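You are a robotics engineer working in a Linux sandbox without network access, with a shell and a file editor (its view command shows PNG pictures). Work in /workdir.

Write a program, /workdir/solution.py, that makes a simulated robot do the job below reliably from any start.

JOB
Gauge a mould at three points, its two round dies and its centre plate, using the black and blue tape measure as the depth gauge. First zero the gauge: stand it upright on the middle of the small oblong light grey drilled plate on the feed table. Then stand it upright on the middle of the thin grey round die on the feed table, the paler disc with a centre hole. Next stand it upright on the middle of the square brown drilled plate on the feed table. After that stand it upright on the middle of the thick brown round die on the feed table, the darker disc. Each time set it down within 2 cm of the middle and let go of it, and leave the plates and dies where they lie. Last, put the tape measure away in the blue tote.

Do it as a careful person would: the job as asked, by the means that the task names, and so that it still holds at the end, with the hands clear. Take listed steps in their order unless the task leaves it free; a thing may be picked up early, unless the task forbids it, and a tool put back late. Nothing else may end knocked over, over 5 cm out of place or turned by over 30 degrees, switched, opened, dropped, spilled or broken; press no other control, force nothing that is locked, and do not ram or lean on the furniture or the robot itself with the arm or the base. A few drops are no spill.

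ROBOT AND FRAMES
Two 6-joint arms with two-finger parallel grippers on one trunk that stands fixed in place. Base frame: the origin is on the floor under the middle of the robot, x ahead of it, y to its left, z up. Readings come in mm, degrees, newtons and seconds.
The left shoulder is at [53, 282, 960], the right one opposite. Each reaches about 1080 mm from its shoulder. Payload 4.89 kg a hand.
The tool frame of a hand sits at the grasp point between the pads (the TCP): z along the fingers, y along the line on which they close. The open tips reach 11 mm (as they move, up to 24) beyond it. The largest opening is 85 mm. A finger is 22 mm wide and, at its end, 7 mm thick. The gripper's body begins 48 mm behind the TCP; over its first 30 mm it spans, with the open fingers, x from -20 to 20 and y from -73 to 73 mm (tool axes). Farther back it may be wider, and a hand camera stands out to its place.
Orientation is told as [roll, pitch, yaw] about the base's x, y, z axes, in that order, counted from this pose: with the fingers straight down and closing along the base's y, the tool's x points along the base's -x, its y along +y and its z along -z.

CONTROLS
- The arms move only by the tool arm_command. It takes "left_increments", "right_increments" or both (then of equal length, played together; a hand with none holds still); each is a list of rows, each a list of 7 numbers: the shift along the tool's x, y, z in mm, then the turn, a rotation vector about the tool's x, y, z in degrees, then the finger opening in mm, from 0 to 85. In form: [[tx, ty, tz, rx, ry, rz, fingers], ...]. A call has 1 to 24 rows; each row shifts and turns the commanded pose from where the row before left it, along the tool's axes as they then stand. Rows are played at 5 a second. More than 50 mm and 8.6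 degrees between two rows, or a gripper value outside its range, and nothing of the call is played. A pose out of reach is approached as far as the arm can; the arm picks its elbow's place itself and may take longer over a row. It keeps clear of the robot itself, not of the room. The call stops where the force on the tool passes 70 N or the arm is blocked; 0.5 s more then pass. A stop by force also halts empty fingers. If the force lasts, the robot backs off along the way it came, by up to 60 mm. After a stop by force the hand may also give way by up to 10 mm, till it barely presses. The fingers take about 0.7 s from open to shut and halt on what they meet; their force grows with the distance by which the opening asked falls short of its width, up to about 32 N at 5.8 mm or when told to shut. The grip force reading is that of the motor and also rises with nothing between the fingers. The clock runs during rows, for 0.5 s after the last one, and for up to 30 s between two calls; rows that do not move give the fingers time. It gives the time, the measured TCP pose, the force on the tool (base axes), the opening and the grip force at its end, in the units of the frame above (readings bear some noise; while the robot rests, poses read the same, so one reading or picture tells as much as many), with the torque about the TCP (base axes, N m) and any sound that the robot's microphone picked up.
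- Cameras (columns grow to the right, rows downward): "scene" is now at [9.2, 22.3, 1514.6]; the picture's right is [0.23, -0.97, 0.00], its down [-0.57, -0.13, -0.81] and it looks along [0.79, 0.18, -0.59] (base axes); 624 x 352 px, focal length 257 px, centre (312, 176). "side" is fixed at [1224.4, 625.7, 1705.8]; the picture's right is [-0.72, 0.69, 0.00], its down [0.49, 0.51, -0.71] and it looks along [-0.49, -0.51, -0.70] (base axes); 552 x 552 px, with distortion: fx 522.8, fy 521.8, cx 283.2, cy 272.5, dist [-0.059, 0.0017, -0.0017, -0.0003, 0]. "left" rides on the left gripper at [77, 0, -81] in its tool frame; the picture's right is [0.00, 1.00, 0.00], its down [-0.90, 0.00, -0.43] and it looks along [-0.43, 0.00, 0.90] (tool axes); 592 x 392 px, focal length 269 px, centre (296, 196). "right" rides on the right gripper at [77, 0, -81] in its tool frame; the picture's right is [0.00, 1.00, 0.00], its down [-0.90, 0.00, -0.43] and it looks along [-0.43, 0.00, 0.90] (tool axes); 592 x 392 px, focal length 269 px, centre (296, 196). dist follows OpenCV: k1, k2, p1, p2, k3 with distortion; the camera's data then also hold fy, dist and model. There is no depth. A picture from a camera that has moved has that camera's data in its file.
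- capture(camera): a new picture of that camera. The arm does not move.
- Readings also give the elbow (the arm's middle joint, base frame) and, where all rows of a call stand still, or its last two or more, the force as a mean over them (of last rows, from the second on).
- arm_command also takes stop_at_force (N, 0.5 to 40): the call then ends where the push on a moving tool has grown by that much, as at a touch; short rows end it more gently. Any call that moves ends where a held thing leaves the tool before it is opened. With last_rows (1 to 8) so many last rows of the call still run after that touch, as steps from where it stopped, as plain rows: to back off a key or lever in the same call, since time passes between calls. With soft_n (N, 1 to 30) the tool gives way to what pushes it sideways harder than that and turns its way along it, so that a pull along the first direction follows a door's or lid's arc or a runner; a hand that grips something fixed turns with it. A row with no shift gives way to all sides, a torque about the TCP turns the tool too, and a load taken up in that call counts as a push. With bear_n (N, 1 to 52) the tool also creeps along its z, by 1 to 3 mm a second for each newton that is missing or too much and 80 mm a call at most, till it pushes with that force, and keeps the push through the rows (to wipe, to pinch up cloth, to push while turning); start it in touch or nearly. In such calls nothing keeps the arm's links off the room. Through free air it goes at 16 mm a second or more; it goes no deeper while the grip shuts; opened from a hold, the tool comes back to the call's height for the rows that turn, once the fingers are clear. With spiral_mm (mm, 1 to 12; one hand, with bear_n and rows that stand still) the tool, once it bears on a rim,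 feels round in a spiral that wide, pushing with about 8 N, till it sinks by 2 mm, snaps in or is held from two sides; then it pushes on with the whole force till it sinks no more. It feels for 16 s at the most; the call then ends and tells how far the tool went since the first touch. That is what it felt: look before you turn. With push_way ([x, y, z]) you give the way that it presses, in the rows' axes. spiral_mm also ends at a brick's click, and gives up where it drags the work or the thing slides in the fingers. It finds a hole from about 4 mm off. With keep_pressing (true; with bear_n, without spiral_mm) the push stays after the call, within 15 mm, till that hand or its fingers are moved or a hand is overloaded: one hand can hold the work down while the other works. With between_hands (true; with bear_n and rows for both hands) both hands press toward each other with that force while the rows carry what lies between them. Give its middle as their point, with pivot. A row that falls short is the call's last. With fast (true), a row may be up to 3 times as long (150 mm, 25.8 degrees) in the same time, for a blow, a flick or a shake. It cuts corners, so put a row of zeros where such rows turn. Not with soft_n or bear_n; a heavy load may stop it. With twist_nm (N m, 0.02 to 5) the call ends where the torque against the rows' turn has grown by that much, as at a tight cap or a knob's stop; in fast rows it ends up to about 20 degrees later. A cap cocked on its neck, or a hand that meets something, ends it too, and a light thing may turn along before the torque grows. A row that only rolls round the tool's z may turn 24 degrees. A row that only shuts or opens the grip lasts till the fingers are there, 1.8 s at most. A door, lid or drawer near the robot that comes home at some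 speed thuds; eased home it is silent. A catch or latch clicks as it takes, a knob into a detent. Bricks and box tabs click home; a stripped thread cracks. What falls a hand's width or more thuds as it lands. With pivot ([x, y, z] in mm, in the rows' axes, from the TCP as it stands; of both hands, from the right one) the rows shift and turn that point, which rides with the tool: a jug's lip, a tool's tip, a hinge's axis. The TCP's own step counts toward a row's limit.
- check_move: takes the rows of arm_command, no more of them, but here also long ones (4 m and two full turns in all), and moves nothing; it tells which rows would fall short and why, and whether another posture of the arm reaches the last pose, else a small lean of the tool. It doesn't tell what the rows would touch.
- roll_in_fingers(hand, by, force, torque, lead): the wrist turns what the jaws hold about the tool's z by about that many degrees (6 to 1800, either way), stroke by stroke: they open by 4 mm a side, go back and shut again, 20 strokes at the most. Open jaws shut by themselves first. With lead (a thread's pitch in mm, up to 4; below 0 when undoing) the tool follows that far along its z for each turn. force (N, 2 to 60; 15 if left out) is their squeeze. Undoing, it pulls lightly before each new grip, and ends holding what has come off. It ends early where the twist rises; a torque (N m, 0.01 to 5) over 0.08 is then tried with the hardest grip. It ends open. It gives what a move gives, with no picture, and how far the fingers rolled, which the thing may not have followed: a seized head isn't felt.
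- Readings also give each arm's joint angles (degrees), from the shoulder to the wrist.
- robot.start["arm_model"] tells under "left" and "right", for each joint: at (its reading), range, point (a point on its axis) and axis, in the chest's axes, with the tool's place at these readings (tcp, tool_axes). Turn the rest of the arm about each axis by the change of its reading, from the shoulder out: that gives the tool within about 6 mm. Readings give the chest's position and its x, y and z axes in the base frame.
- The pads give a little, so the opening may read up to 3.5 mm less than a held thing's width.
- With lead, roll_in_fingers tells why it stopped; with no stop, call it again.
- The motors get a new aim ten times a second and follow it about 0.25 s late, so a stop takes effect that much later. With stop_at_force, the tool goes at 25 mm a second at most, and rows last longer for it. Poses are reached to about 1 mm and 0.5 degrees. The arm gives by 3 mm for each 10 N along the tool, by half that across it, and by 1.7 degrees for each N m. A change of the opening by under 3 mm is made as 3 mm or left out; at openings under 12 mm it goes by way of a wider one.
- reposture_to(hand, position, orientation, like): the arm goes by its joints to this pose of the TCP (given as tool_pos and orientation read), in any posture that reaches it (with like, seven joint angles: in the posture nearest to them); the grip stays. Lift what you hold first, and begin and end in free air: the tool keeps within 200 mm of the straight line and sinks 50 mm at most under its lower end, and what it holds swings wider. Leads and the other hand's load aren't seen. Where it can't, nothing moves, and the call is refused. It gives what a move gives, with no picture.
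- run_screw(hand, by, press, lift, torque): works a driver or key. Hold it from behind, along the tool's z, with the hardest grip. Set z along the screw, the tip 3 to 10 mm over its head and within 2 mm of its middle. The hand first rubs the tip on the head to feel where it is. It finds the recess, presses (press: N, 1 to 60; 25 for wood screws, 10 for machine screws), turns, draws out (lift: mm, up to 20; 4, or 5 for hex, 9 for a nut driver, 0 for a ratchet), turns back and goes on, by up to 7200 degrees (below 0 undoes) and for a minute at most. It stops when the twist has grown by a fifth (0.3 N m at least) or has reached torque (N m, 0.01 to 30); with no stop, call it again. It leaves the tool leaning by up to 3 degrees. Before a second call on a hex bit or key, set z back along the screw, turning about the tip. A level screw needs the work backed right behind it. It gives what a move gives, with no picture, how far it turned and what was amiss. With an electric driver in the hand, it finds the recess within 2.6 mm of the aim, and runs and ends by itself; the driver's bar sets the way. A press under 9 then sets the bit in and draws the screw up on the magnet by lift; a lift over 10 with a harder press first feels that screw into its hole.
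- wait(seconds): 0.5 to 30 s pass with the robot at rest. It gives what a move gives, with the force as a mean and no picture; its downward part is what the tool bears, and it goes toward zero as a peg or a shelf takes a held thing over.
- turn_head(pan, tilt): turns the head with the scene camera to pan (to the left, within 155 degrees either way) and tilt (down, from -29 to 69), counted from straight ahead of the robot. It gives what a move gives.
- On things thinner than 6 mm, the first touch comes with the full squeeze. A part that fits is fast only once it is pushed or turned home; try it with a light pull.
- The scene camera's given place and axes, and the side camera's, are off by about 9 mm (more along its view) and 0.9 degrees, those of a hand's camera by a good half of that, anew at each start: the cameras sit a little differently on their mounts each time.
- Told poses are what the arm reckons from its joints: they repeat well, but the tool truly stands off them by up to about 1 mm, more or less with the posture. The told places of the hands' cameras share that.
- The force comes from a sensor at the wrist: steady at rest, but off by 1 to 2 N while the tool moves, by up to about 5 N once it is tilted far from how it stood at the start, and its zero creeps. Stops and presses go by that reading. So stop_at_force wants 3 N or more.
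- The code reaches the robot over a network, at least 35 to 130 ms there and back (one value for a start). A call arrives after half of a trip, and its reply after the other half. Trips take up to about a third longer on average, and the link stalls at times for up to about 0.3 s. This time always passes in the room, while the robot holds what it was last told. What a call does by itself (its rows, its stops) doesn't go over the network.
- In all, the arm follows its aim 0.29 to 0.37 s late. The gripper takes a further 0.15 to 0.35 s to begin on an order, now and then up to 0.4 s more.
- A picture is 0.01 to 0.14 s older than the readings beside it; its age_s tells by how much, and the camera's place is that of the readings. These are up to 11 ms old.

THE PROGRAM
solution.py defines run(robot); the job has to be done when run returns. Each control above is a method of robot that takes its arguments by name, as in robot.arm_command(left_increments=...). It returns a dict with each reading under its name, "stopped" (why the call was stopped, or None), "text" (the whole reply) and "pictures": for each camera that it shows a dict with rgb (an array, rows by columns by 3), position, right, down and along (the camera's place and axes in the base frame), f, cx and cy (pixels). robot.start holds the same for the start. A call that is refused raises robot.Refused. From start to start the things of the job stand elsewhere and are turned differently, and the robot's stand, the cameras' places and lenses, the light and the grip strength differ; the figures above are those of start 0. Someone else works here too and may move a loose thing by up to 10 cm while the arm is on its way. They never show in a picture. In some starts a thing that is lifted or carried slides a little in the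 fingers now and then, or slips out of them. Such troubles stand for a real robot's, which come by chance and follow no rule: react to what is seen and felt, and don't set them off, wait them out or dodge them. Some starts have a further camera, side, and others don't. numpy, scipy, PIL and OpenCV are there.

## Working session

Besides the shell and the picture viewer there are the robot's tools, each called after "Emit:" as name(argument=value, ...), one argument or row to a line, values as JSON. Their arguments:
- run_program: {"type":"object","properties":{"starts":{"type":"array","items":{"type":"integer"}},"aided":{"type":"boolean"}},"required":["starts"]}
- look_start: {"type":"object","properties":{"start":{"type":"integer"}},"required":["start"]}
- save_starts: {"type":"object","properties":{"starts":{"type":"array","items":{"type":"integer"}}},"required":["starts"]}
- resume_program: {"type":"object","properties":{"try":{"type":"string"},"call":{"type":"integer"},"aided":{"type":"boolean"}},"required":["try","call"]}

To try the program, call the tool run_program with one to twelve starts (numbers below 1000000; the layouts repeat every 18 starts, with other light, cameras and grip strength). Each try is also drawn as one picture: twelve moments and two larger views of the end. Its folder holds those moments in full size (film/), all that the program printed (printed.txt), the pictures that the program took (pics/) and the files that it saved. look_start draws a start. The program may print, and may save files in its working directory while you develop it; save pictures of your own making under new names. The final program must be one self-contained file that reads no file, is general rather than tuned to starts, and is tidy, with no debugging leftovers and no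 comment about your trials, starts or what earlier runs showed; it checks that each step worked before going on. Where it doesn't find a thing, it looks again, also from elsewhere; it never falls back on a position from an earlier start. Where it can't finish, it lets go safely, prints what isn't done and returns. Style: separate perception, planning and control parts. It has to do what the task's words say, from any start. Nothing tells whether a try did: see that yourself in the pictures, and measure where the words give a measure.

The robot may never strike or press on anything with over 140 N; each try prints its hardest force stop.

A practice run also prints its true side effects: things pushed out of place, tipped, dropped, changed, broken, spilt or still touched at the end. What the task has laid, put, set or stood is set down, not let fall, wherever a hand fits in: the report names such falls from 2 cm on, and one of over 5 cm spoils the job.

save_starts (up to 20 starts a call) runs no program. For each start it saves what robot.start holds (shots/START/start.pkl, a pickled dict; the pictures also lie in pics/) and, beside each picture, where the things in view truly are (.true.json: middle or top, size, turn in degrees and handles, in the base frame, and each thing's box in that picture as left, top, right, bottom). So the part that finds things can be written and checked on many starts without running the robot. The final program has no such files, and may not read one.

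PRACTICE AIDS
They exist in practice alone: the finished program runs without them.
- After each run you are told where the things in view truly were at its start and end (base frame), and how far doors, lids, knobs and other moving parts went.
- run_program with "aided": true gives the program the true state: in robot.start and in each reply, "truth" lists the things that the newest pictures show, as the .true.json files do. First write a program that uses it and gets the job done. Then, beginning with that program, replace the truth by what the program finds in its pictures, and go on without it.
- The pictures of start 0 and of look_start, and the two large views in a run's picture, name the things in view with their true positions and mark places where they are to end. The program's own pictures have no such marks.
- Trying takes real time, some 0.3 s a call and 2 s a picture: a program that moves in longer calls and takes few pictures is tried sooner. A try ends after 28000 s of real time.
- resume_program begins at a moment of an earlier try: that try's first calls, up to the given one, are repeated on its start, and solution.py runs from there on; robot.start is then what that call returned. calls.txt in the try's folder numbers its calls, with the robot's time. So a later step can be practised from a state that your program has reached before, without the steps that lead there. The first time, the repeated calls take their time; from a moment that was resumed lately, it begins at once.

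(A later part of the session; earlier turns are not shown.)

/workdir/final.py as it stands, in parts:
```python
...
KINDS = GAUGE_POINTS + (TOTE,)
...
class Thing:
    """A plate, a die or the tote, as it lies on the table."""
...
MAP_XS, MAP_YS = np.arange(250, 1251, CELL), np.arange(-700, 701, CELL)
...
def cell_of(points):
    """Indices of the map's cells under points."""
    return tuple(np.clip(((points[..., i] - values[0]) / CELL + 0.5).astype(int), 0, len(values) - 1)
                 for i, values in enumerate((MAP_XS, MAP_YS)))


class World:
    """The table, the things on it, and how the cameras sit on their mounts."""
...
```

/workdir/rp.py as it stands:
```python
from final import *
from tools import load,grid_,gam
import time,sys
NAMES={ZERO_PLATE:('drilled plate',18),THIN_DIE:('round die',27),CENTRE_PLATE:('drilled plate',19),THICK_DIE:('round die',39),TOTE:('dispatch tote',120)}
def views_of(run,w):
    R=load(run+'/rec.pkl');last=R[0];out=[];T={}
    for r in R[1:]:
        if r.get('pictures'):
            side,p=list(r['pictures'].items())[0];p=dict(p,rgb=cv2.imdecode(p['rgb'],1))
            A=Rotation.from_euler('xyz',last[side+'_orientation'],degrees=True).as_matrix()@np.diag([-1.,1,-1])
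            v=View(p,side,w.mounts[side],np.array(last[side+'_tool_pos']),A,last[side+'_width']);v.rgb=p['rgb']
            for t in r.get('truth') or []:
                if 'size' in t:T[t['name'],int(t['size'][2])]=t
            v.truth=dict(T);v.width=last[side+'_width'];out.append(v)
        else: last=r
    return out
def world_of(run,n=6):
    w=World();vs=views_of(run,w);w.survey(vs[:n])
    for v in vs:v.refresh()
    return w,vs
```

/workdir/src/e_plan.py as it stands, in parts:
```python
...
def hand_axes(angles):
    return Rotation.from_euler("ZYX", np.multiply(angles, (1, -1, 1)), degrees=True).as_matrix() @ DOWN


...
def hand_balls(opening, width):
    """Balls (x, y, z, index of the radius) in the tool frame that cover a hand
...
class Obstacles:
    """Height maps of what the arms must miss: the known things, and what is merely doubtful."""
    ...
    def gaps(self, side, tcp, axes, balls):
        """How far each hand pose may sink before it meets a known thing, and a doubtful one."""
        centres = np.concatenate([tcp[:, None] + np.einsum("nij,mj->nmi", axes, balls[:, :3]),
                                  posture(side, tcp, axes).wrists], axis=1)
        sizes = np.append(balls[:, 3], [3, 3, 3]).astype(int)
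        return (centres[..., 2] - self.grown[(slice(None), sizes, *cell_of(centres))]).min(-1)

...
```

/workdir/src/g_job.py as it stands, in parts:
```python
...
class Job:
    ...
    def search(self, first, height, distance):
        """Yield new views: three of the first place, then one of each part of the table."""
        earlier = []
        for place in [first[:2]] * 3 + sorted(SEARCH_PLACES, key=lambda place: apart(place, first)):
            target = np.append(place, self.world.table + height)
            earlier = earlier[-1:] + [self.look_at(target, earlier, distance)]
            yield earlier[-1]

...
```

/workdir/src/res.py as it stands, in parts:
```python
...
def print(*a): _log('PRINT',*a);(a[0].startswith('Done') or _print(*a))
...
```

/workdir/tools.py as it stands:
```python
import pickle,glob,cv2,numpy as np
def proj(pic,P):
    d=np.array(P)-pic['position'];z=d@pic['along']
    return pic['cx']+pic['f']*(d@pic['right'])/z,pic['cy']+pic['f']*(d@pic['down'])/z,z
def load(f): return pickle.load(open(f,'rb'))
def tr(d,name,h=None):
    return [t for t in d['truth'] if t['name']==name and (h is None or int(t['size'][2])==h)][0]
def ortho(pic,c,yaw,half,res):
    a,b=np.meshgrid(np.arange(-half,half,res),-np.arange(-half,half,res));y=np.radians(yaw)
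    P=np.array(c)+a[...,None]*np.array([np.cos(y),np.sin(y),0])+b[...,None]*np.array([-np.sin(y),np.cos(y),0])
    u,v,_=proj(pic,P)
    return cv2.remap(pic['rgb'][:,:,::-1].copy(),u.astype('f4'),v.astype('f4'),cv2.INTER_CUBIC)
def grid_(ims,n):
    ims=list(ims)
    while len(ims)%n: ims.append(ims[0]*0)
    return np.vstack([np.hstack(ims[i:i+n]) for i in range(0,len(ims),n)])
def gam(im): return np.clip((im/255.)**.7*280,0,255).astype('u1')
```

```bash
cd /workdir && cat > t16.py <<'E'
from rp import *
import glob,re,json
for run in sorted(glob.glob('runs/00[789]_start*')+glob.glob('runs/01[02]_start*')):
    w=World();w.table=779.;w.clutter=np.load(run+'/clutter1.npy').astype('f4');T={}
    for r in load(run+'/rec.pkl')[:40]:
        for t in r.get('truth') or []:
            if 'size' in t:T[t['name'],int(t['size'][2])]=t
    for k in KINDS:
        t=T[NAMES[k]];w.things[k]=Thing(k,np.array(t['centre'][:2]),t['yaw'])
    O=Obstacles(w);o=[]
    for l in open(run+'/log.txt'):
        m=re.search(r'move (\w+) ([\d.]+) \d+ (\[.*\])',l)
        if m: side,wd,p=m.group(1),float(m.group(2)),np.array(json.loads(m.group(3)))
        else:
            m=re.search(r'ending (\[.*\])',l)
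            if not m: continue
            p=np.array(json.loads(m.group(1)))
        k,d=O.gaps(side,p[None,:3],hand_axes(p[None,3:]),hand_balls(min(wd+34,85),wd))[:,0]
        if d<0:o.append(f'{l.split()[1]}:{wd:.0f}:{d:.0f}({p[0]:.0f},{p[1]:.0f})')
    print(run[5:],*o)
E
python3 t16.py
```

```text
007_start1 c22:32:-9(846,45) c54:32:-42(888,-224) c76:32:-118(904,157) c89:32:-115(906,154)
007_start2 c21:32:-8(732,-102)
007_start4 c43:32:-3(903,-291) c74:72:-55(768,-317) c127:32:-128(903,-288)
007_start7 c42:32:-17(886,-216) c53:32:-17(887,-216) c58:32:-13(888,-41) c76:32:-122(938,104) c86:32:-122(938,106) c91:32:-33(757,380)
008_start10
008_start11 c26:32:-17(592,-245) c36:32:-17(591,-244)
008_start3
008_start4
008_start5
008_start6
008_start8
008_start9
009_start12 c27:32:-7(781,-93)
009_start13
009_start14 c100:32:-26(602,257)
009_start16
009_start17
009_start33
009_start6
010_start18 c137:32:-27(823,386)
010_start19
010_start21
010_start24
010_start27
010_start32
012_start20 c21:32:-7(732,-102) c56:32:-15(827,-288)
012_start22
012_start23 c21:32:-6(733,-67)
012_start24
012_start25
012_start27 c43:32:-20(856,-304) c107:72:-9(743,-96)
012_start29
012_start35 c80:72:-9(654,-304) c97:72:-11(655,-305) c112:72:-9(654,-304)
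```

```bash
cd /workdir && cat cl.py | head -20; python3 - <<'E'
from rp import *
c=np.load('runs/012_start35/clutter1.npy')
np.set_printoptions(linewidth=250)
i0,j0=cell_of(np.array([570,-470.]));i1,j1=cell_of(np.array([720,-330.]))
print(MAP_YS[j0:j1:2].astype(int))
for i in range(i0,i1,2): print(int(MAP_XS[i]),c[i,j0:j1:2])
E
python3 cl.py 1 runs/012_start35 runs/012_start27 runs/012_start20 runs/008_start11
```

```text
from tools import *
import sys
ims=[cv2.resize(cv2.applyColorMap(np.load(f'{r}/clutter{k}.npy')[::-1,::-1],cv2.COLORMAP_JET),None,fx=1.5,fy=1.5,interpolation=0) for r in sys.argv[2:] for k in sys.argv[1]]
cv2.imwrite('viz/a.png',grid_(ims,min(3,len(ims))))
[-470 -460 -450 -440 -430 -420 -410 -400 -390 -380 -370 -360 -350 -340]
570 [0 0 0 0 0 0 0 0 0 0 0 0 0 0]
580 [0 0 0 0 0 0 0 0 0 0 0 0 0 0]
590 [0 0 0 0 0 0 0 0 0 0 0 0 0 0]
600 [0 0 0 0 0 0 0 0 0 0 0 0 0 0]
610 [0 0 0 0 0 0 0 0 0 0 0 0 0 0]
620 [0 0 0 0 0 0 0 0 0 0 0 0 0 0]
630 [0 0 0 0 0 0 0 0 0 0 0 0 0 0]
640 [0 0 0 0 0 0 0 0 0 0 0 0 0 0]
650 [0 0 0 0 0 0 0 0 0 0 0 0 0 0]
660 [0 0 0 0 0 0 0 0 0 0 0 0 0 0]
670 [0 0 0 0 0 0 0 0 0 0 0 0 0 0]
680 [0 0 0 0 0 0 0 0 0 0 0 0 0 0]
690 [0 0 0 0 0 0 0 0 0 0 0 0 0 0]
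700 [0 0 0 0 0 0 0 0 0 0 0 0 0 0]
710 [0 0 0 0 0 0 0 0 0 0 0 0 0 0]
```

View /workdir/viz/a.png

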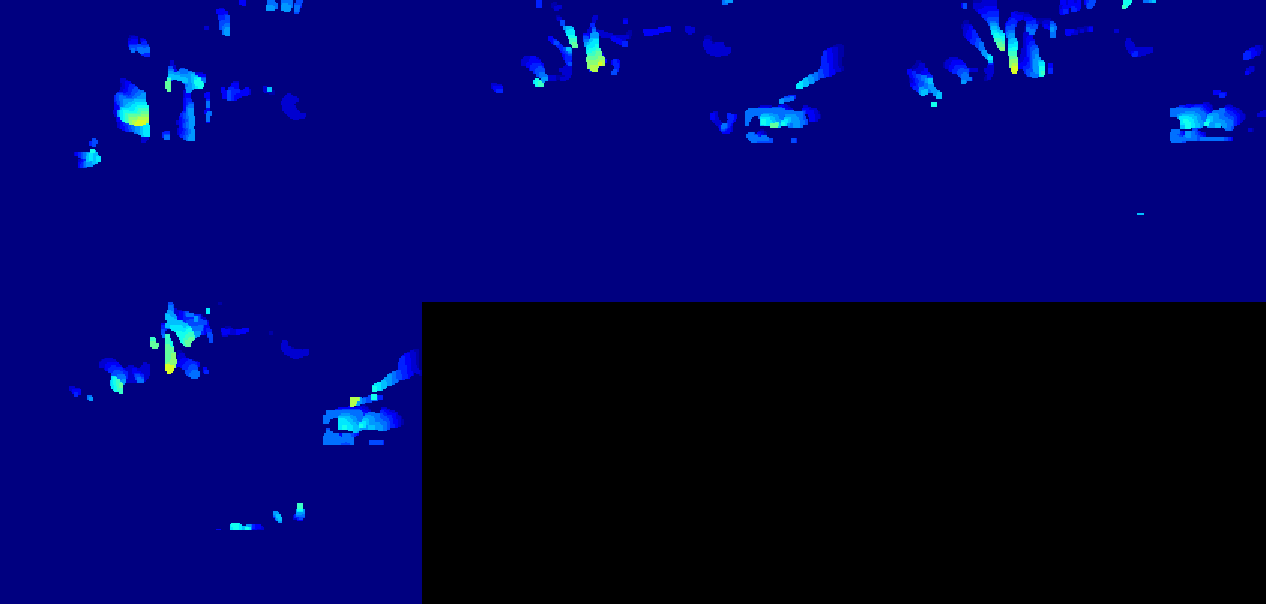

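```bash
cd /workdir && cat build.sh && wc -l src/*.py && cat src/a_models.py src/b_view.py
```

```text
#!/bin/sh
# build.sh [dev]
cd /workdir
cat src/a_models.py src/b_view.py src/c_tape.py src/d_world.py src/e_plan.py src/f_control.py src/g_job.py > final.py
if [ -n "$1" ]; then cat final.py src/$1.py > solution.py; else cp final.py solution.py; fi
  209 src/a_models.py
  248 src/b_view.py
  139 src/c_tape.py
   23 src/chk.py
  197 src/d_world.py
   50 src/dev.py
   67 src/drop.py
  294 src/e_plan.py
   95 src/f_control.py
  279 src/g_job.py
   53 src/res.py
 1654 total
"""Gauge a mould with a tape measure: stand it on four parts in turn, then put it in the tote.

The file has five parts: shapes, perception, planning, control and the job itself.
Lengths are in mm, angles in degrees, places in the robot's base frame.
"""
from collections import namedtuple
from contextlib import suppress
from dataclasses import dataclass
from itertools import chain, combinations, product

import cv2
import numpy as np
from scipy.ndimage import maximum_filter1d
from scipy.optimize import least_squares
from scipy.spatial.transform import Rotation

# ======================================================================================
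# Shapes: the things of the job and the robot's hand
# ======================================================================================

UP = np.array([0.0, 0.0, 1.0])
SIDES = ("right", "left")
BENCH_HEIGHT = 780.0  # first guess at the table top; the cameras measure it


def level(angle):
    """The level unit vector(s) at this angle from the base's x."""
    angle = np.radians(angle)
    return np.stack([np.cos(angle), np.sin(angle), np.zeros_like(angle)], -1)


def about_z(angle):
    cos, sin, _ = level(angle)
    return np.array([[cos, -sin, 0], [sin, cos, 0], [0, 0, 1]])


def bearing(vector):
    return np.degrees(np.arctan2(vector[..., 1], vector[..., 0]))


def wrap(angle, period=360.0):
    return (angle + period / 2) % period - period / 2


def ring(count):
    return level(np.arange(count) * 360.0 / count)[:, :2]


def grid(*ranges):
    """Every combination of the ranges' values, one to a row."""
    return np.stack(np.meshgrid(*ranges, indexing="ij"), -1).reshape(-1, len(ranges)).astype(float)


def unit(vectors):
    return vectors / np.linalg.norm(vectors, axis=-1, keepdims=True)


def apart(a, b):
    """The distance between places, seen from above."""
    return np.linalg.norm(a[..., :2] - b[..., :2], axis=-1)


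@dataclass(frozen=True)
class Kind:
    """A thing whose top is a rounded rectangle (or a circle), maybe with holes."""
    name: str
    half: tuple      # half length and half width
    corner: float    # corner radius
    height: float
    holes: tuple     # (x, y, radius) of each hole
    period: float    # the turn after which it looks the same; 0 for a disc
    tint: tuple      # weights on log red, green, blue that set it off from the table
    redness: tuple   # range of log(red / green) of its top, over the table's
    blueness: tuple  # range of its top's blueness, over the table's

    def outline(self):
        """Points along its edges and holes, their normals, and which lie on a hole."""
        inner = np.array(self.half) - self.corner
        points, normals = [], []
        for normal in ring(4 * max(1, round(self.corner / 4.5))) @ about_z(1.0)[:2, :2]:
            points.append(np.sign(normal) * inner + self.corner * normal)
            normals.append(normal)
        if self.corner < 6:
            points, normals = [], []
        for normal in ring(4).round():
            along = normal[::-1]
            length = abs(along @ inner)
            count = int(2 * length / max(7, length / 8))
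            for step in np.linspace(-length, length, 2 * count + 1)[1::2]:
                points.append(normal * self.half + step * along)
                normals.append(normal)
        on_hole = [False] * len(points)
        for x, y, radius in self.holes:
            points.extend((x, y) + radius * ring(8))
            normals.extend(-ring(8))
            on_hole += [True] * 8
        return np.array(points), np.array(normals), np.array(on_hole)


def corner_holes(x, y, radius):
    return tuple((i * x, j * y, radius) for i in (-1, 1) for j in (-1, 1))


GREY, BROWN, BLUE = (1.0, 0.0, 0.0), (2.2, -1.2, 0.0), (-0.6, 0.0, 1.3)
ZERO_PLATE = Kind("light grey plate", (42, 54), 4, 18, corner_holes(27.3, 38, 5.7), 180,
                  GREY, (-0.08, 0.17), (-0.15, 0.25))
THIN_DIE = Kind("thin grey die", (53, 53), 53, 27, ((0, 0, 8.3),), 0,
                GREY, (0.0, 0.155), (-0.2, 0.15))
CENTRE_PLATE = Kind("square brown plate", (61.5, 61.5), 4, 19, corner_holes(40.3, 43.3, 5.5), 180,
                    BROWN, (0.09, 0.35), (-0.25, 0.1))
THICK_DIE = Kind("thick brown die", (47.5, 47.5), 47.5, 39, ((0, 0, 8),), 0,
                 BROWN, (0.12, 0.35), (-0.25, 0.1))
TOTE = Kind("blue tote", (149, 99), 18, 120, (), 180, BLUE, (-0.9, -0.05), (0.35, 2.0))
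GAUGE_POINTS = (ZERO_PLATE, THIN_DIE, CENTRE_PLATE, THICK_DIE)
KINDS = GAUGE_POINTS + (TOTE,)
TOTE_FLOOR, TOTE_WALL, TOTE_TAPER = 4.0, 14.0, 14.0


@dataclass
class Thing:
    """A plate, a die or the tote, as it lies on the table."""
    kind: Kind
    centre: np.ndarray  # x, y
    yaw: float

    def to_world(self, points, z):
        flat = points @ about_z(self.yaw)[:2, :2].T + self.centre
        return np.column_stack([flat, np.full(len(flat), z)])

    def outside(self, points):
        """How far points lie outside its outline, seen from above (below 0 inside)."""
        local = np.abs((points[..., :2] - self.centre) @ about_z(self.yaw)[:2, :2])
        over = local - (np.array(self.kind.half) - self.kind.corner)
        return (np.linalg.norm(np.maximum(over, 0), axis=-1)
                + np.minimum(over.max(-1), 0) - self.kind.corner)

    def hull(self, table):
        rim, normals, on_hole = self.kind.outline()
        rim, normals = rim[~on_hole], normals[~on_hole]
        foot = rim - normals * (TOTE_WALL + TOTE_TAPER - 4) * (self.kind is TOTE)
        return np.vstack([self.to_world(rim, table + self.kind.height), self.to_world(foot, table)])


# The tape measure in its own frame: x towards the hook, y through the case, z up.
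TAPE_HALF = np.array([36.0, 16.0, 33.5])
CASE_HALF = 15.1
BUTTON_WAY = np.array([0.673, 0.0, 0.740])


def tape_parts():
    """Convex pieces of the tape measure, as point sets: a dark case with a blue disc on each
    face, a dark label on one disc, a dark clip on the other, and a blue button on its rim."""
    def extrude(profile, ys):
        return np.array([(x, y, z) for x, z in profile for y in ys])

    hub = np.array([-1.3, 1.8])
    case = np.vstack([hub + ring(24)[:13] * (36.6, 32.1), (-36, -33.5), (34, -33.5)])
    disc = hub + 26.7 * ring(24)
    out, along = BUTTON_WAY, np.cross(BUTTON_WAY, (0, 1, 0))
    button = [(hub[0], 9.1 * size * v, hub[1]) + out * rise + along * 11.4 * size * u
              for rise, size in ((34.5, 1.0), (37.7, 0.8), (40.1, 0.35)) for u, v in ring(10)]
    return {
        "case": extrude(case, (-CASE_HALF, CASE_HALF)),
        "front": extrude(disc, (-18.8, -CASE_HALF)),
        "back": extrude(disc, (18.8, CASE_HALF)),
        "label": extrude(hub + grid((-19.5, 19.5), (-11.7, 11.7)), (-18.8,)),
        "clip": extrude(hub + grid((-11, 11), (-20, 25)), (19.8, 20.8)),
        "button": np.array(button),
    }


TAPE_PARTS = tape_parts()
TAPE_HULL = np.vstack(list(TAPE_PARTS.values()))


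@dataclass
class Tape:
    """The tape measure's pose: its middle, and its own axes as columns."""
    centre: np.ndarray
    axes: np.ndarray

    def to_world(self, points):
        return points @ self.axes.T + self.centre

    def moved(self, change):
        """Shifted by change[:3] and turned about its middle by change[3:]."""
        turn = Rotation.from_rotvec(change[3:], degrees=True).as_matrix()
        return Tape(self.centre + change[:3], turn @ self.axes)

    @property
    def tilt(self):
        return np.degrees(np.arccos(np.clip(self.axes[2, 2], -1, 1)))

    @property
    def bottom(self):
        return self.centre[2] - np.abs(self.axes[2]) @ TAPE_HALF


def tip_reach(opening):
    """How far the finger tips stand beyond the TCP at this opening."""
    return np.sqrt(57.0 ** 2 - (opening / 2 - 5) ** 2) - 32.5


def finger_hull(opening):
    """Corner points of one finger with its linkage, in the tool frame."""
    tip, inner = tip_reach(opening), opening / 2
    return np.vstack([grid((-11, 11), (inner, inner + 9), (tip, tip - 38)),
                      grid((-15, 15), (inner, inner + 32), (tip - 45,)),
                      grid((-20, 20), (min(inner, 22), 74), (-70,))])


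# ======================================================================================
# Perception
# ======================================================================================

def corrected(position, axes, mount):
    """A camera's told place and axes, corrected by how it sits on its mount."""
    turn = Rotation.from_rotvec(mount[3:], degrees=True).as_matrix()
    return position + axes @ mount[:3], axes @ turn


def fill_hull(image, pixels, value):
    hull = cv2.convexHull(np.clip(pixels * 16, -1e6, 1e6).round().astype(np.int32))
    cv2.fillConvexPoly(image, hull, value, shift=4)


def grow(image, radius):
    """The largest value within radius of each pixel."""
    steps = np.arange(-int(radius), int(radius) + 1)
    return cv2.dilate(image, (np.hypot(steps, steps[:, None]) <= radius + 0.3).astype(np.uint8))


def sample(image, pixels, border=0.0):
    flat = pixels.reshape(-1, pixels.shape[-2], 2).astype(np.float32)
    values = cv2.remap(image, flat, None, cv2.INTER_LINEAR, borderValue=border)
    return values.reshape(pixels.shape[:-1])


class View:
    """One picture of a hand's camera, with its geometry and colour maps."""

    def __init__(self, picture, side, mount, tcp, tool_axes, opening):
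        self.side, self.mount = side, mount
        self.told_position = np.array(picture["position"], float)
        told_axes = np.column_stack([picture[key] for key in ("right", "down", "along")])
        self.told_axes = Rotation.from_matrix(told_axes).as_matrix()
        self.focal = picture["f"]
        self.middle = np.array([picture["cx"], picture["cy"]]) - 0.5
        self.refresh()

        rgb = np.asarray(picture["rgb"], np.float32)
        self.logs = np.log(cv2.GaussianBlur(rgb, (0, 0), 0.6) + 8)
        self.hand = np.zeros(rgb.shape[:2], np.uint8)
        for mirror in (1, -1):
            finger = (finger_hull(opening) * (1, mirror, 1)) @ tool_axes.T + tcp
            fill_hull(self.hand, self.project(finger), 1)
        self.hand = grow(self.hand, 12)

        red, green, blue = self.logs.transpose(2, 0, 1)
        redness, blueness = red - green, blue - (red + green) / 2
        dull = (np.abs(blueness + 0.1) < 0.25) & (green < np.log(100)) & (self.hand == 0)
        if dull.mean() < 0.1:  # little of the table shows: the black fingers serve as grey card
            dull |= self.hand > 0
        self.lightness = green - np.median(green[dull])
        self.redness = redness - np.clip(np.median(redness[dull]), -0.04, 0.05)
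        self.blueness = blueness - np.median(blueness[dull])
        self.blue = np.clip((self.blueness - 0.15) / 0.25, 0, 1).astype(np.float32)

    def refresh(self):
        self.position, self.axes = corrected(self.told_position, self.told_axes, self.mount)

    def depth(self, points):
        return (points - self.position) @ self.axes[:, 2]

    def project(self, points):
        local = (points - self.position) @ self.axes
        return local[..., :2] / np.maximum(local[..., 2:], 5) * self.focal + self.middle

    def sight_lines(self, pixels):
        """Directions through pixels, in the camera's own axes."""
        flat = (np.asarray(pixels, float) - self.middle) / self.focal
        return np.concatenate([flat, np.ones_like(flat[..., :1])], -1)

    def on_plane(self, pixels, z):
        rays = self.sight_lines(pixels) @ self.axes.T
        return self.position + rays * ((z - self.position[2]) / np.minimum(rays[..., 2:], -0.2))

    def silhouette(self, points, margin=0):
        """Mask of the convex hull of points, grown by margin mm."""
        mask = np.zeros_like(self.hand)
        depth = self.depth(points)
        if (depth > 30).sum() < 3:
            return mask
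        fill_hull(mask, self.project(points[depth > 30]), 1)
        return grow(mask, min(margin * self.focal / max(depth.mean(), 30), 30) + 0.5) if margin else mask


# ---- plates, dies and the tote: found by their outlines ------------------------------

Sighting = namedtuple("Sighting", "thing view pixels points normals match seen")


def is_sure(sighting):
    """Whether enough of the outline shows and fits to measure the thing's place by it."""
    return sighting is not None and sighting.seen > 0.42 and sighting.match > 0.75


def outline_candidates(view, kind, top, shade, clear, window, count=4, cell=3.0):
    """Slide the outline over a top view of the picture; return the best places."""
    points, normals, on_hole = kind.outline()
    pad = int(np.hypot(*kind.half) / cell) + 2
    low, high = window
    size = ((high - low) / cell).astype(int) + 1
    xs, ys = (low[i] + cell * np.arange(-pad, size[i] + pad) for i in (0, 1))
    pixels = view.project(grid(xs, ys, [top]).reshape(len(xs), len(ys), 3))
    flat = cv2.GaussianBlur(sample(shade, pixels), (0, 0), 0.7)
    visible = cv2.erode((sample(clear, pixels) > 0.99).astype(np.float32), np.ones((5, 5)))
    slope = np.stack(np.gradient(flat), -1)
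    steepness = np.linalg.norm(slope, axis=-1) + 1e-6
    strength = np.clip((steepness - 0.025) / 0.07, 0, 1) * visible
    answers = [cv2.dilate((strength * np.maximum(-slope @ way / steepness, 0) ** 4).astype(np.float32),
                          np.ones((2, 2))) - 0.45 * visible for way in ring(24)]
    weights = np.where(on_hole, 0.8, 1.0)
    best, best_yaw = np.full(size, -np.inf), np.zeros(size)
    for yaw in np.arange(0, kind.period or 1, 3 if kind is TOTE else 6):
        offsets = (points @ about_z(yaw)[:2, :2].T / cell).round().astype(int) + pad
        ways = ((bearing(normals) + yaw) / 15).round().astype(int) % 24
        score = np.zeros(size, np.float32)
        for (i, j), way, weight in zip(offsets, ways, weights):
            score += weight * answers[way][i:i + size[0], j:j + size[1]]
        best_yaw[score > best] = yaw
        best = np.maximum(best, score)
    found = []
    for _ in range(count):
        i, j = np.unravel_index(best.argmax(), best.shape)
        if best[i, j] < 0.03 * weights.sum():
            break
        found.append(Thing(kind, low + cell * np.array([i - 0.5, j - 0.5]), best_yaw[i, j]))
        best[max(i - 8, 0):i + 9, max(j - 8, 0):j + 9] = -np.inf
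    return found


def trace_outline(view, thing, top, shade, clear):
    """Pull a roughly placed outline onto the picture's edges."""
    kind = thing.kind
    points, normals, on_hole = kind.outline()
    pixel = view.depth(np.append(thing.centre, top)) / view.focal
    slack = 1.2 * pixel + (2.5 if kind is TOTE else 0.7)
    for reach in (7.0, 5.0, 3.5):
        steps = np.arange(-reach - 2 * pixel, reach + 2.1 * pixel, pixel / 2)
        world = thing.to_world(points, top)
        ways = normals @ about_z(thing.yaw)[:, :2].T
        pixels = view.project(world[:, None] + steps[:, None] * ways[:, None])
        visible = sample(clear, pixels).min(1) > 0.99
        profile = sample(shade, pixels)
        drop = np.maximum(profile[:, :-6] - profile[:, 6:], 0)
        places = steps[3:-3]
        peak = places[(drop * np.exp(-0.3 * (places / reach) ** 2)).argmax(1)]
        near = drop ** 3 * (np.abs(places - peak[:, None]) <= 1.1 * pixel) + 1e-12
        offset = (near * places).sum(1) / near.sum(1)
        sharp = visible & (drop.max(1) > 0.12)
        if sharp.sum() < 8:
            return None
        lever = (points[:, 0] * normals[:, 1] - points[:, 1] * normals[:, 0]) * np.pi / 180
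        slopes = np.column_stack([ways[:, :2], lever * bool(kind.period)])
        change, miss = np.zeros(3), np.zeros(len(points))
        for _ in range(6):
            weighted = slopes * (sharp / (1 + (miss / slack) ** 2) ** 2)[:, None]
            change = np.linalg.solve(weighted.T @ slopes + 0.02 * np.eye(3), weighted.T @ offset)
            miss = offset - slopes @ change
        thing = Thing(kind, thing.centre + change[:2], thing.yaw + change[2])
    good = sharp & (np.abs(miss) < slack)
    firm = np.linalg.eigvalsh(normals[good].T @ normals[good])[0] > 2
    holes_agree = (visible & on_hole).sum() < 6 or good[visible & on_hole].mean() > 0.45
    if not (firm and holes_agree):
        return None
    edges = view.project(world + offset[:, None] * ways)
    arms = thing.to_world(points, top)[:, :2] - thing.centre
    return Sighting(thing, view, edges[good], arms[good], ways[good, :2],
                    good.sum() / visible.sum(), good.mean())


def has_its_colour(view, thing, top, clear):
    points, normals, on_hole = thing.kind.outline()
    pixels = view.project(thing.to_world((points - 6 * normals)[~on_hole], top))[None]
    visible = sample(clear, pixels) > 0.99
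    if visible.sum() < 4:
        return False
    return all(low < np.median(sample(colour, pixels)[visible]) < high for colour, (low, high)
               in ((view.redness, thing.kind.redness), (view.blueness, thing.kind.blueness)))


def find_thing(view, kind, table, covered, last=None):
    """The best sighting of this kind in a view, or None. Looks first where it last lay."""
    top = table + kind.height
    shade = view.logs @ np.array(kind.tint, np.float32)
    clear = ((view.hand == 0) & (covered == 0)).astype(np.float32)

    def best_of(guesses, match, seen):
        if kind.period and kind.half[0] == kind.half[1]:
            guesses += [Thing(kind, guess.centre, guess.yaw + 90) for guess in guesses]
        traced = [trace_outline(view, guess, top, shade, clear) for guess in guesses]
        traced = [s for s in traced if s and s.match > match and s.seen > seen
                  and has_its_colour(view, s.thing, top, clear)]
        return max(traced, key=lambda s: s.match + s.seen, default=None)

    if last is None:
        rows, columns = clear.shape
        corners = view.on_plane([(0, 0), (columns, 0), (0, rows), (columns, rows)], top)[:, :2]
        window = (np.maximum(corners.min(0), (250, -700)), np.minimum(corners.max(0), (1200, 700)))
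        if (window[0] >= window[1]).any():
            return None
        return best_of(outline_candidates(view, kind, top, shade, clear, window), 0.7, 0.5)
    if not view.silhouette(last.hull(table), 60).any():
        return None
    window = (last.centre - 130, last.centre + 130)
    return (best_of([last], 0.75, 0.2)
            or best_of(outline_candidates(view, kind, top, shade, clear, window), 0.7, 0.3))


def calibrate(records, mounts, table):
    """Refine the cameras' mounts (in place) and the table's height from all sightings.

    records holds, for each thing and each place it has lain in, the list of its sightings.
    """
    sightings = [(i, s) for i, record in enumerate(records) for s in record]

    def column(value):
        return np.concatenate([np.repeat([value(i, s)], len(s.points), 0) for i, s in sightings])

    owner = column(lambda i, s: i)
    hand = column(lambda i, s: SIDES.index(s.view.side))
    position = column(lambda i, s: s.view.told_position)
    axes = column(lambda i, s: s.view.told_axes)
    height = column(lambda i, s: s.thing.kind.height)
    weight = column(lambda i, s: 0.15 if s.thing.kind is TOTE else 0.5)
    lines = np.vstack([s.view.sight_lines(s.pixels) for _, s in sightings])
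    points = np.vstack([s.points for _, s in sightings])
    normals = np.vstack([s.normals for _, s in sightings])
    places = np.ravel([record[-1].thing.centre for record in records])
    prior = np.concatenate([np.zeros(12), [BENCH_HEIGHT], places])
    spread = np.concatenate([np.tile([3, 3, 3, 0.4, 0.4, 0.4], 2), [2], np.full(places.size, 100)])

    def misses(values):
        mount, place = values[:12].reshape(2, 6), values[13:].reshape(-1, 2)[owner]
        turns = Rotation.from_rotvec(mount[:, 3:], degrees=True).as_matrix()
        rays = np.einsum("nij,nj->ni", axes, np.einsum("nij,nj->ni", turns[hand], lines))
        eyes = position + np.einsum("nij,nj->ni", axes, mount[hand, :3])
        hits = eyes + rays * ((values[12] + height - eyes[:, 2]) / rays[:, 2])[:, None]
        off = ((hits[:, :2] - place - points) * normals).sum(1) * weight
        return np.concatenate([off / (1 + off ** 2) ** 0.25, (values - prior) / spread])

    start = np.concatenate([*(mounts[side] for side in SIDES), [table], places])
    values = least_squares(misses, start, method="lm", xtol=1e-5, ftol=1e-4).x
    for side, mount in zip(SIDES, values[:12].reshape(2, 6)):
        mounts[side][:] = mount
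    return values[12], values[13:].reshape(-1, 2)
```

```bash
cd /workdir && cat src/c_tape.py src/d_world.py
```

```text
# ---- the tape measure: found by drawing its blue parts and comparing ------------------

class Patch:
    """The part of a view round one place, at a fixed scale, to match the tape measure in."""
    SIZE, SCALE, FINE = 96, 1.4, 3  # cells a side, mm a cell, drawing cells to a cell

    def __init__(self, view, centre, backdrop):
        self.view, self.centre = view, centre
        self.zoom = max(view.depth(centre), 40) / view.focal / self.SCALE
        self.origin = view.project(centre) - (self.SIZE - 1) / 2 / self.zoom
        cells = np.arange(self.SIZE)
        pixels = grid(cells, cells)[:, ::-1].reshape(self.SIZE, self.SIZE, 2) / self.zoom + self.origin
        blue = cv2.GaussianBlur(view.blue, (0, 0), 0.5 / self.zoom) if self.zoom < 0.7 else view.blue
        self.blue = sample(blue, pixels)
        self.backdrop = sample(backdrop[0], pixels)
        self.weight = sample(backdrop[1], pixels)
        self.haze = 0.7 * max(self.zoom, 1)

    def draw(self, tape):
        """How blue each cell would be with the tape measure in this pose."""
        size = self.SIZE * self.FINE
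        canvas = np.zeros((size, size, 2), np.uint8)
        eye = (self.view.position - tape.centre) @ tape.axes
        in_front = {"front": eye[1] < -CASE_HALF, "back": eye[1] > CASE_HALF,
                    "button": (eye - TAPE_PARTS["button"][0]) @ BUTTON_WAY > 0}
        order = [part for part, front in in_front.items() if not front] + ["case"]
        order += [part for part, front in in_front.items() if front]
        order += ["label"] * bool(eye[1] < -CASE_HALF - 3) + ["clip"] * bool(eye[1] > CASE_HALF + 3)
        for part in order:
            pixels = self.view.project(tape.to_world(TAPE_PARTS[part]))
            cells = ((pixels - self.origin) * self.zoom + 0.5) * self.FINE - 0.5
            fill_hull(canvas, cells, (255 * (part in in_front), 255))
        canvas = cv2.resize(canvas, (self.SIZE, self.SIZE), interpolation=cv2.INTER_AREA)
        blue, cover = cv2.GaussianBlur(canvas.astype(np.float32) / 255, (0, 0), self.haze).transpose(2, 0, 1)
        return blue + (1 - cover) * self.backdrop

    def misses(self, tape, blur=0.0):
        miss = (self.draw(tape) - self.blue) * self.weight
        return (cv2.GaussianBlur(miss, (0, 0), blur) if blur else miss).ravel()

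    def best_place(self, axes, reach=20):
        """Where, at the patch's height, a tape measure with these axes fits the picture best."""
        seen, drawn = (cv2.GaussianBlur((blue - self.backdrop) * self.weight, (0, 0), 1.5)
                       for blue in (self.blue, self.draw(Tape(self.centre, axes))))
        misses = cv2.matchTemplate(np.pad(seen, reach), drawn, cv2.TM_SQDIFF)
        shift = (np.array(cv2.minMaxLoc(misses)[2]) - reach) / self.zoom
        return self.view.on_plane(self.view.project(self.centre) + shift, self.centre[2])


def tape_match(patches, tape):
    """1 where the drawn tape measure explains the pictures fully, 0 or less where not at all."""
    miss = unexplained = drawn = 0.0
    for patch in patches:
        expected = patch.draw(tape)
        miss += (((expected - patch.blue) * patch.weight) ** 2).sum()
        unexplained += (((patch.backdrop - patch.blue) * patch.weight) ** 2).sum()
        drawn += (((patch.backdrop - expected) * patch.weight) ** 2).sum()
    return 1 - miss / (unexplained + drawn + 5)


SLIDING = np.eye(6)[[0, 1, 5]]  # the ways in which it can move while it rests on a level top
ANY_WAY = np.eye(6)


def fit_tape(patches, tape, freedom, blurs=(3.0, 1.5, 0.0)):
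    """Refine a pose by damped Gauss-Newton steps, from blurred to sharp."""
    steps = freedom * (1, 1, 1, 2.5, 2.5, 2.5)

    def misses(pose, blur):
        return np.concatenate([patch.misses(pose, blur) for patch in patches])

    for blur in blurs:
        miss = misses(tape, blur)
        for _ in range(5):
            slopes = np.column_stack([misses(tape.moved(step), blur) - miss for step in steps])
            normal = slopes.T @ slopes
            normal += (0.003 * np.trace(normal) / len(steps) + 1e-6) * np.eye(len(steps))
            change = np.clip(-np.linalg.solve(normal, slopes.T @ miss), -6, 6)
            tries = [tape.moved(gain * change @ steps) for gain in (1.0, 2.0)]
            better, new_miss = min(((t, misses(t, blur)) for t in tries), key=lambda p: p[1] @ p[1])
            gain = 1 - (new_miss @ new_miss) / (miss @ miss + 1e-9)
            if gain > 0:
                tape, miss = better, new_miss
            if gain < 0.01:
                break
    return tape


# Its axes when it rests on each of its six sides: upright, on either face, on an end, on its top.
RESTS = Rotation.from_rotvec([(0, 0, 0), (90, 0, 0), (-90, 0, 0), (0, 90, 0), (0, -90, 0), (180, 0, 0)],
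                             degrees=True).as_matrix()


def squared_up(axes):
    """The nearest axes with one of them plumb, and by how many degrees they differ."""
    axis = np.abs(axes[2]).argmax()
    plumb = axes[:, axis] * np.sign(axes[2, axis])
    turn = Rotation.align_vectors([UP], [plumb])[0]
    return turn.as_matrix() @ axes, np.degrees(turn.magnitude())


def meeting_point(views, points):
    """Where the views' lines of sight through their points come nearest each other."""
    normal, target = 0.01 * np.eye(3), 0.01 * np.mean(points, axis=0)
    for view, point in zip(views, points):
        ray = unit(point - view.position)
        across = np.eye(3) - np.outer(ray, ray)
        normal, target = normal + across, target + across @ point
    return np.linalg.solve(normal, target)


def tape_guesses(patches):
    """Poses that roughly explain the patches: the best two turns with each side down."""
    guesses = []
    for rest in RESTS:
        turns = [about_z(yaw) @ rest for yaw in range(0, 360, 20)]
        poses = [Tape(meeting_point([patch.view for patch in patches],
                                    [patch.best_place(axes) for patch in patches]), axes) for axes in turns]
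        poses.sort(key=lambda pose: sum((patch.misses(pose, 1.5) ** 2).sum() for patch in patches))
        guesses += poses[:2]
    return guesses


def odd_spots(view, backdrop, z):
    """Places at height z where a view shows blue, or lacks it, as a tape measure would make it."""
    odd = (np.abs(view.blue - backdrop[0]) * backdrop[1] > 0.5).astype(np.uint8)
    odd = cv2.morphologyEx(odd, cv2.MORPH_OPEN, np.ones((2, 2), np.uint8))
    pixel = max(view.position[2] - z, 60) / view.focal
    count, labels = cv2.connectedComponents(grow(odd, min(15 / pixel, 30)))
    spots = []
    for label in range(1, count):
        rows, columns = np.nonzero((labels == label) & (odd > 0))
        places = view.on_plane(np.column_stack([columns, rows]), z)
        area = len(rows) * (view.depth(places.mean(0)) / view.focal) ** 2
        if 60 < area < 7000 and np.ptp(places, axis=0).max() < 150:
            spots.append((places.min(0) + places.max(0)) / 2)
    return spots


# ---- the world: what all pictures so far have shown -----------------------------------

CELL = 5.0
MAP_XS, MAP_YS = np.arange(250, 1251, CELL), np.arange(-700, 701, CELL)
CELLS = grid(MAP_XS, MAP_YS).reshape(len(MAP_XS), len(MAP_YS), 2)
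LEVELS = np.arange(0, 151, 10.0)  # the heights at which clutter is looked for


def cell_of(points):
    """Indices of the map's cells under points."""
    return tuple(np.clip(((points[..., i] - values[0]) / CELL + 0.5).astype(int), 0, len(values) - 1)
                 for i, values in enumerate((MAP_XS, MAP_YS)))


class World:
    """The table, the things on it, and how the cameras sit on their mounts."""

    def __init__(self):
        self.mounts = {side: np.zeros(6) for side in SIDES}
        self.table = BENCH_HEIGHT
        self.things = {}
        self.clutter = np.zeros(CELLS.shape[:2], np.float32)  # how tall the other things are

    def survey(self, views):
        """Find the things in the first views, and calibrate the cameras on them."""
        for slack in (35, 8):
            self.vote(views, slack)
            records = []
            for kind in reversed(KINDS):
                for sighting in filter(is_sure, (self.sight(view, kind) for view in views)):
                    last = records[-1][-1].thing if records else None
                    if not last or last.kind is not kind or apart(last.centre, sighting.thing.centre) > slack:
                        records.append([])
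                    records[-1].append(sighting)
                    self.things[kind] = sighting.thing
            if records:
                self.table, centres = calibrate(records, self.mounts, self.table)
                for record, centre in zip(records, centres):
                    thing = record[-1].thing
                    self.things[thing.kind] = Thing(thing.kind, centre, thing.yaw)
            for view in views:
                view.refresh()
        self.map_clutter(views)

    def vote(self, views, slack):
        """Place each thing where most of the views find it. No two things share a place."""
        found = [find_thing(view, kind, self.table, np.zeros_like(view.hand))
                 for view in views for kind in KINDS]
        found = [sighting.thing for sighting in found if is_sure(sighting)]

        def votes(thing):
            return sum(other.kind is thing.kind and apart(other.centre, thing.centre) < slack
                       for other in found)

        self.things = {}
        for thing in sorted(found, key=votes, reverse=True):
            if thing.kind not in self.things and self.has_room(thing):
                self.things[thing.kind] = thing

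    def has_room(self, thing):
        return all(other.outside(thing.centre) > 0
                   for other in self.things.values() if other.kind is not thing.kind)

    def sight(self, view, kind, tape=None, anywhere=False):
        """A sighting of a thing near its last place; failing that, if asked, anywhere in the view."""
        covered = np.zeros_like(view.hand)
        if tape:
            covered |= view.silhouette(tape.to_world(TAPE_HULL), 2)
        if kind is not TOTE and TOTE in self.things:
            covered |= view.silhouette(self.things[TOTE].hull(self.table))
        last = self.things.get(kind)
        sighting = find_thing(view, kind, self.table, covered, last)
        if anywhere and last and not sighting:
            sighting = find_thing(view, kind, self.table, covered)
        return sighting if sighting and self.has_room(sighting.thing) else None

    def update(self, view, tape, unsure):
        """Take in a new view; return the kinds whose places it shows."""
        shown = set()
        for kind in KINDS:
            sighting, last = self.sight(view, kind, tape, kind in unsure), self.things.get(kind)
            if is_sure(sighting):
                self.things[kind] = sighting.thing
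                shown.add(kind)
            elif sighting and last and apart(sighting.thing.centre, last.centre) < kind.half[0] / 10:
                shown.add(kind)
        return shown

    def map_clutter(self, views):
        """Find how tall the other things on the table are: at each cell, the height at which
        the views agree best, if they show neither the table nor a known thing there."""
        images = []
        for view in views:
            colours = cv2.GaussianBlur(np.dstack([1.5 * view.redness, view.blueness, view.lightness / 2]), (0, 0), 1.2)
            foreign = (np.abs(colours - (-0.22, 0, 0)) > (0.38, 0.25, 0.25)).any(-1)
            foreign &= grow(view.blue, 12) < 0.5
            for thing in self.things.values():
                foreign &= view.silhouette(thing.hull(self.table), 5) == 0
            images.append(np.dstack([colours, foreign]).astype(np.float32))
        totes = [self.backdrop(view)[0] for view in views]
        discord = []
        for height in LEVELS:
            points = np.dstack([CELLS, np.full(CELLS.shape[:2], self.table + height)])
            looks = []
            for view, image, tote in zip(views, images, totes):
                pixels = view.project(points).astype(np.float32)
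                hidden = sample(view.hand + tote * np.float32(height < TOTE.height), pixels, 1.0)
                looks.append(((hidden < 0.01) & (view.depth(points) > 30), cv2.remap(image, pixels, None, 1)))
            pairs = [(a & b, np.abs(one - other)[..., :3].sum(-1)) for (a, one), (b, other) in combinations(looks, 2)]
            mean = ((0.25 + sum(both * np.minimum(gap, 0.4) for both, gap in pairs))
                    / (1 + sum(both for both, _ in pairs)))
            foreign = sum(seen * (values[..., 3] - 0.55) for seen, values in looks) > 0.5
            discord.append(cv2.GaussianBlur(mean, (0, 0), 1.5) + (~foreign if height else -0.04) + height / 5000)
        self.clutter = cv2.morphologyEx(LEVELS[np.argmin(discord, 0)].astype(np.float32), cv2.MORPH_OPEN, np.ones((3, 3)))
        self.clutter[MAP_XS < self.front()] = 0

    def front(self):
        """How near to the robot the table is known to reach."""
        return min((thing.centre[0] - thing.kind.half[0] for thing in self.things.values()), default=MAP_XS[0])

    def surely_table(self):
        """The cells that lie well in between the things on the table."""
        feet = np.vstack([thing.hull(self.table) for thing in self.things.values()])
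        between = np.zeros(CELLS.shape[:2], np.uint8)
        fill_hull(between, np.column_stack(cell_of(feet[feet[:, 2] == self.table])[::-1]), 1)
        return grow(1 - between, 30 / CELL) == 0

    def likely_place(self, kind, views):
        """Where to look for a thing first: where it last lay; for the tote, where most blue shows."""
        if kind in self.things:
            return self.things[kind].centre
        if kind is not TOTE:
            return CELLS.mean((0, 1))
        points = np.dstack([CELLS, np.full(CELLS.shape[:2], self.table + TOTE.height / 2)])
        blue = sum(sample(view.blue, view.project(points)) for view in views)
        return CELLS.reshape(-1, 2)[cv2.GaussianBlur(blue, (0, 0), 80 / CELL).argmax()]

    def relief(self):
        """The height of the table and the known things at each cell of the map."""
        heights = np.zeros(CELLS.shape[:2], np.float32)
        for kind, thing in self.things.items():
            outside = thing.outside(CELLS)
            top = kind.height
            if kind is TOTE:
                top = np.interp(-outside, (TOTE_WALL, TOTE_WALL + TOTE_TAPER), (top, TOTE_FLOOR))
            heights = np.maximum(heights, np.where(outside < 0, top, 0).astype(np.float32))
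        return heights + np.float32(self.table)

    def backdrop(self, view):
        """How blue a view would be without the tape measure, and where that is sure."""
        tote = np.zeros_like(view.hand)
        if TOTE in self.things:
            tote = view.silhouette(self.things[TOTE].hull(self.table))
        sure = (view.hand == 0) & ((grow(tote, 4) & grow(1 - tote, 4)) == 0)
        return tote.astype(np.float32), sure.astype(np.float32)

    def tape_spots(self, views, near):
        """Places that may be the tape measure: first those that most views show, and the nearest."""
        spots = [spot for view in views
                 for spot in odd_spots(view, self.backdrop(view), self.table + TAPE_HALF[2])
                 if self.front() - 200 < spot[0] < MAP_XS[-1] and abs(spot[1]) < MAP_YS[-1]]
        return sorted(spots, key=lambda spot: (-sum(apart(spot, other) < 30 for other in spots),
                                               apart(spot, near)))

    def settled(self, tape):
        """The pose squared up and set on the top under it, or None if it leans on something."""
        axes, lean = squared_up(tape.axes)
        squared = Tape(tape.centre, axes)
        gap = squared.bottom - self.relief()[cell_of(tape.centre)]
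        return Tape(tape.centre - gap * UP, axes) if lean < 10 and abs(gap) < 10 else None

    def confirm_tape(self, view, expected):
        """The tape measure's pose if the view shows it about as expected, else None."""
        patches = [Patch(view, expected.centre, self.backdrop(view))]
        tape = fit_tape(patches, expected, SLIDING)
        turn = np.degrees(Rotation.from_matrix(tape.axes @ expected.axes.T).magnitude())
        near = apart(tape.centre, expected.centre) < 12 and turn < 15
        return tape if near and tape_match(patches, tape) > 0.7 else None

    def identify_tape(self, views, near):
        """The tape measure's pose, however it lies, from several views of one place; or None."""
        patches = []
        for view in views:
            spots = self.tape_spots([view], near)
            if spots and apart(spots[0], near) < 90:
                patches.append(Patch(view, spots[0], self.backdrop(view)))
        if len(patches) < 2:
            return None
        poses = [fit_tape(patches, guess, ANY_WAY) for guess in tape_guesses(patches)]
        scored = [(tape_match(patches, pose), pose) for pose in poses]
        for pose in filter(None, map(self.settled, poses)):
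            pose = fit_tape(patches, pose, SLIDING)
            scored.append((tape_match(patches, pose) + 0.03, pose))
        match, tape = max(scored, key=lambda item: item[0])
        return tape if match > 0.6 else None
```

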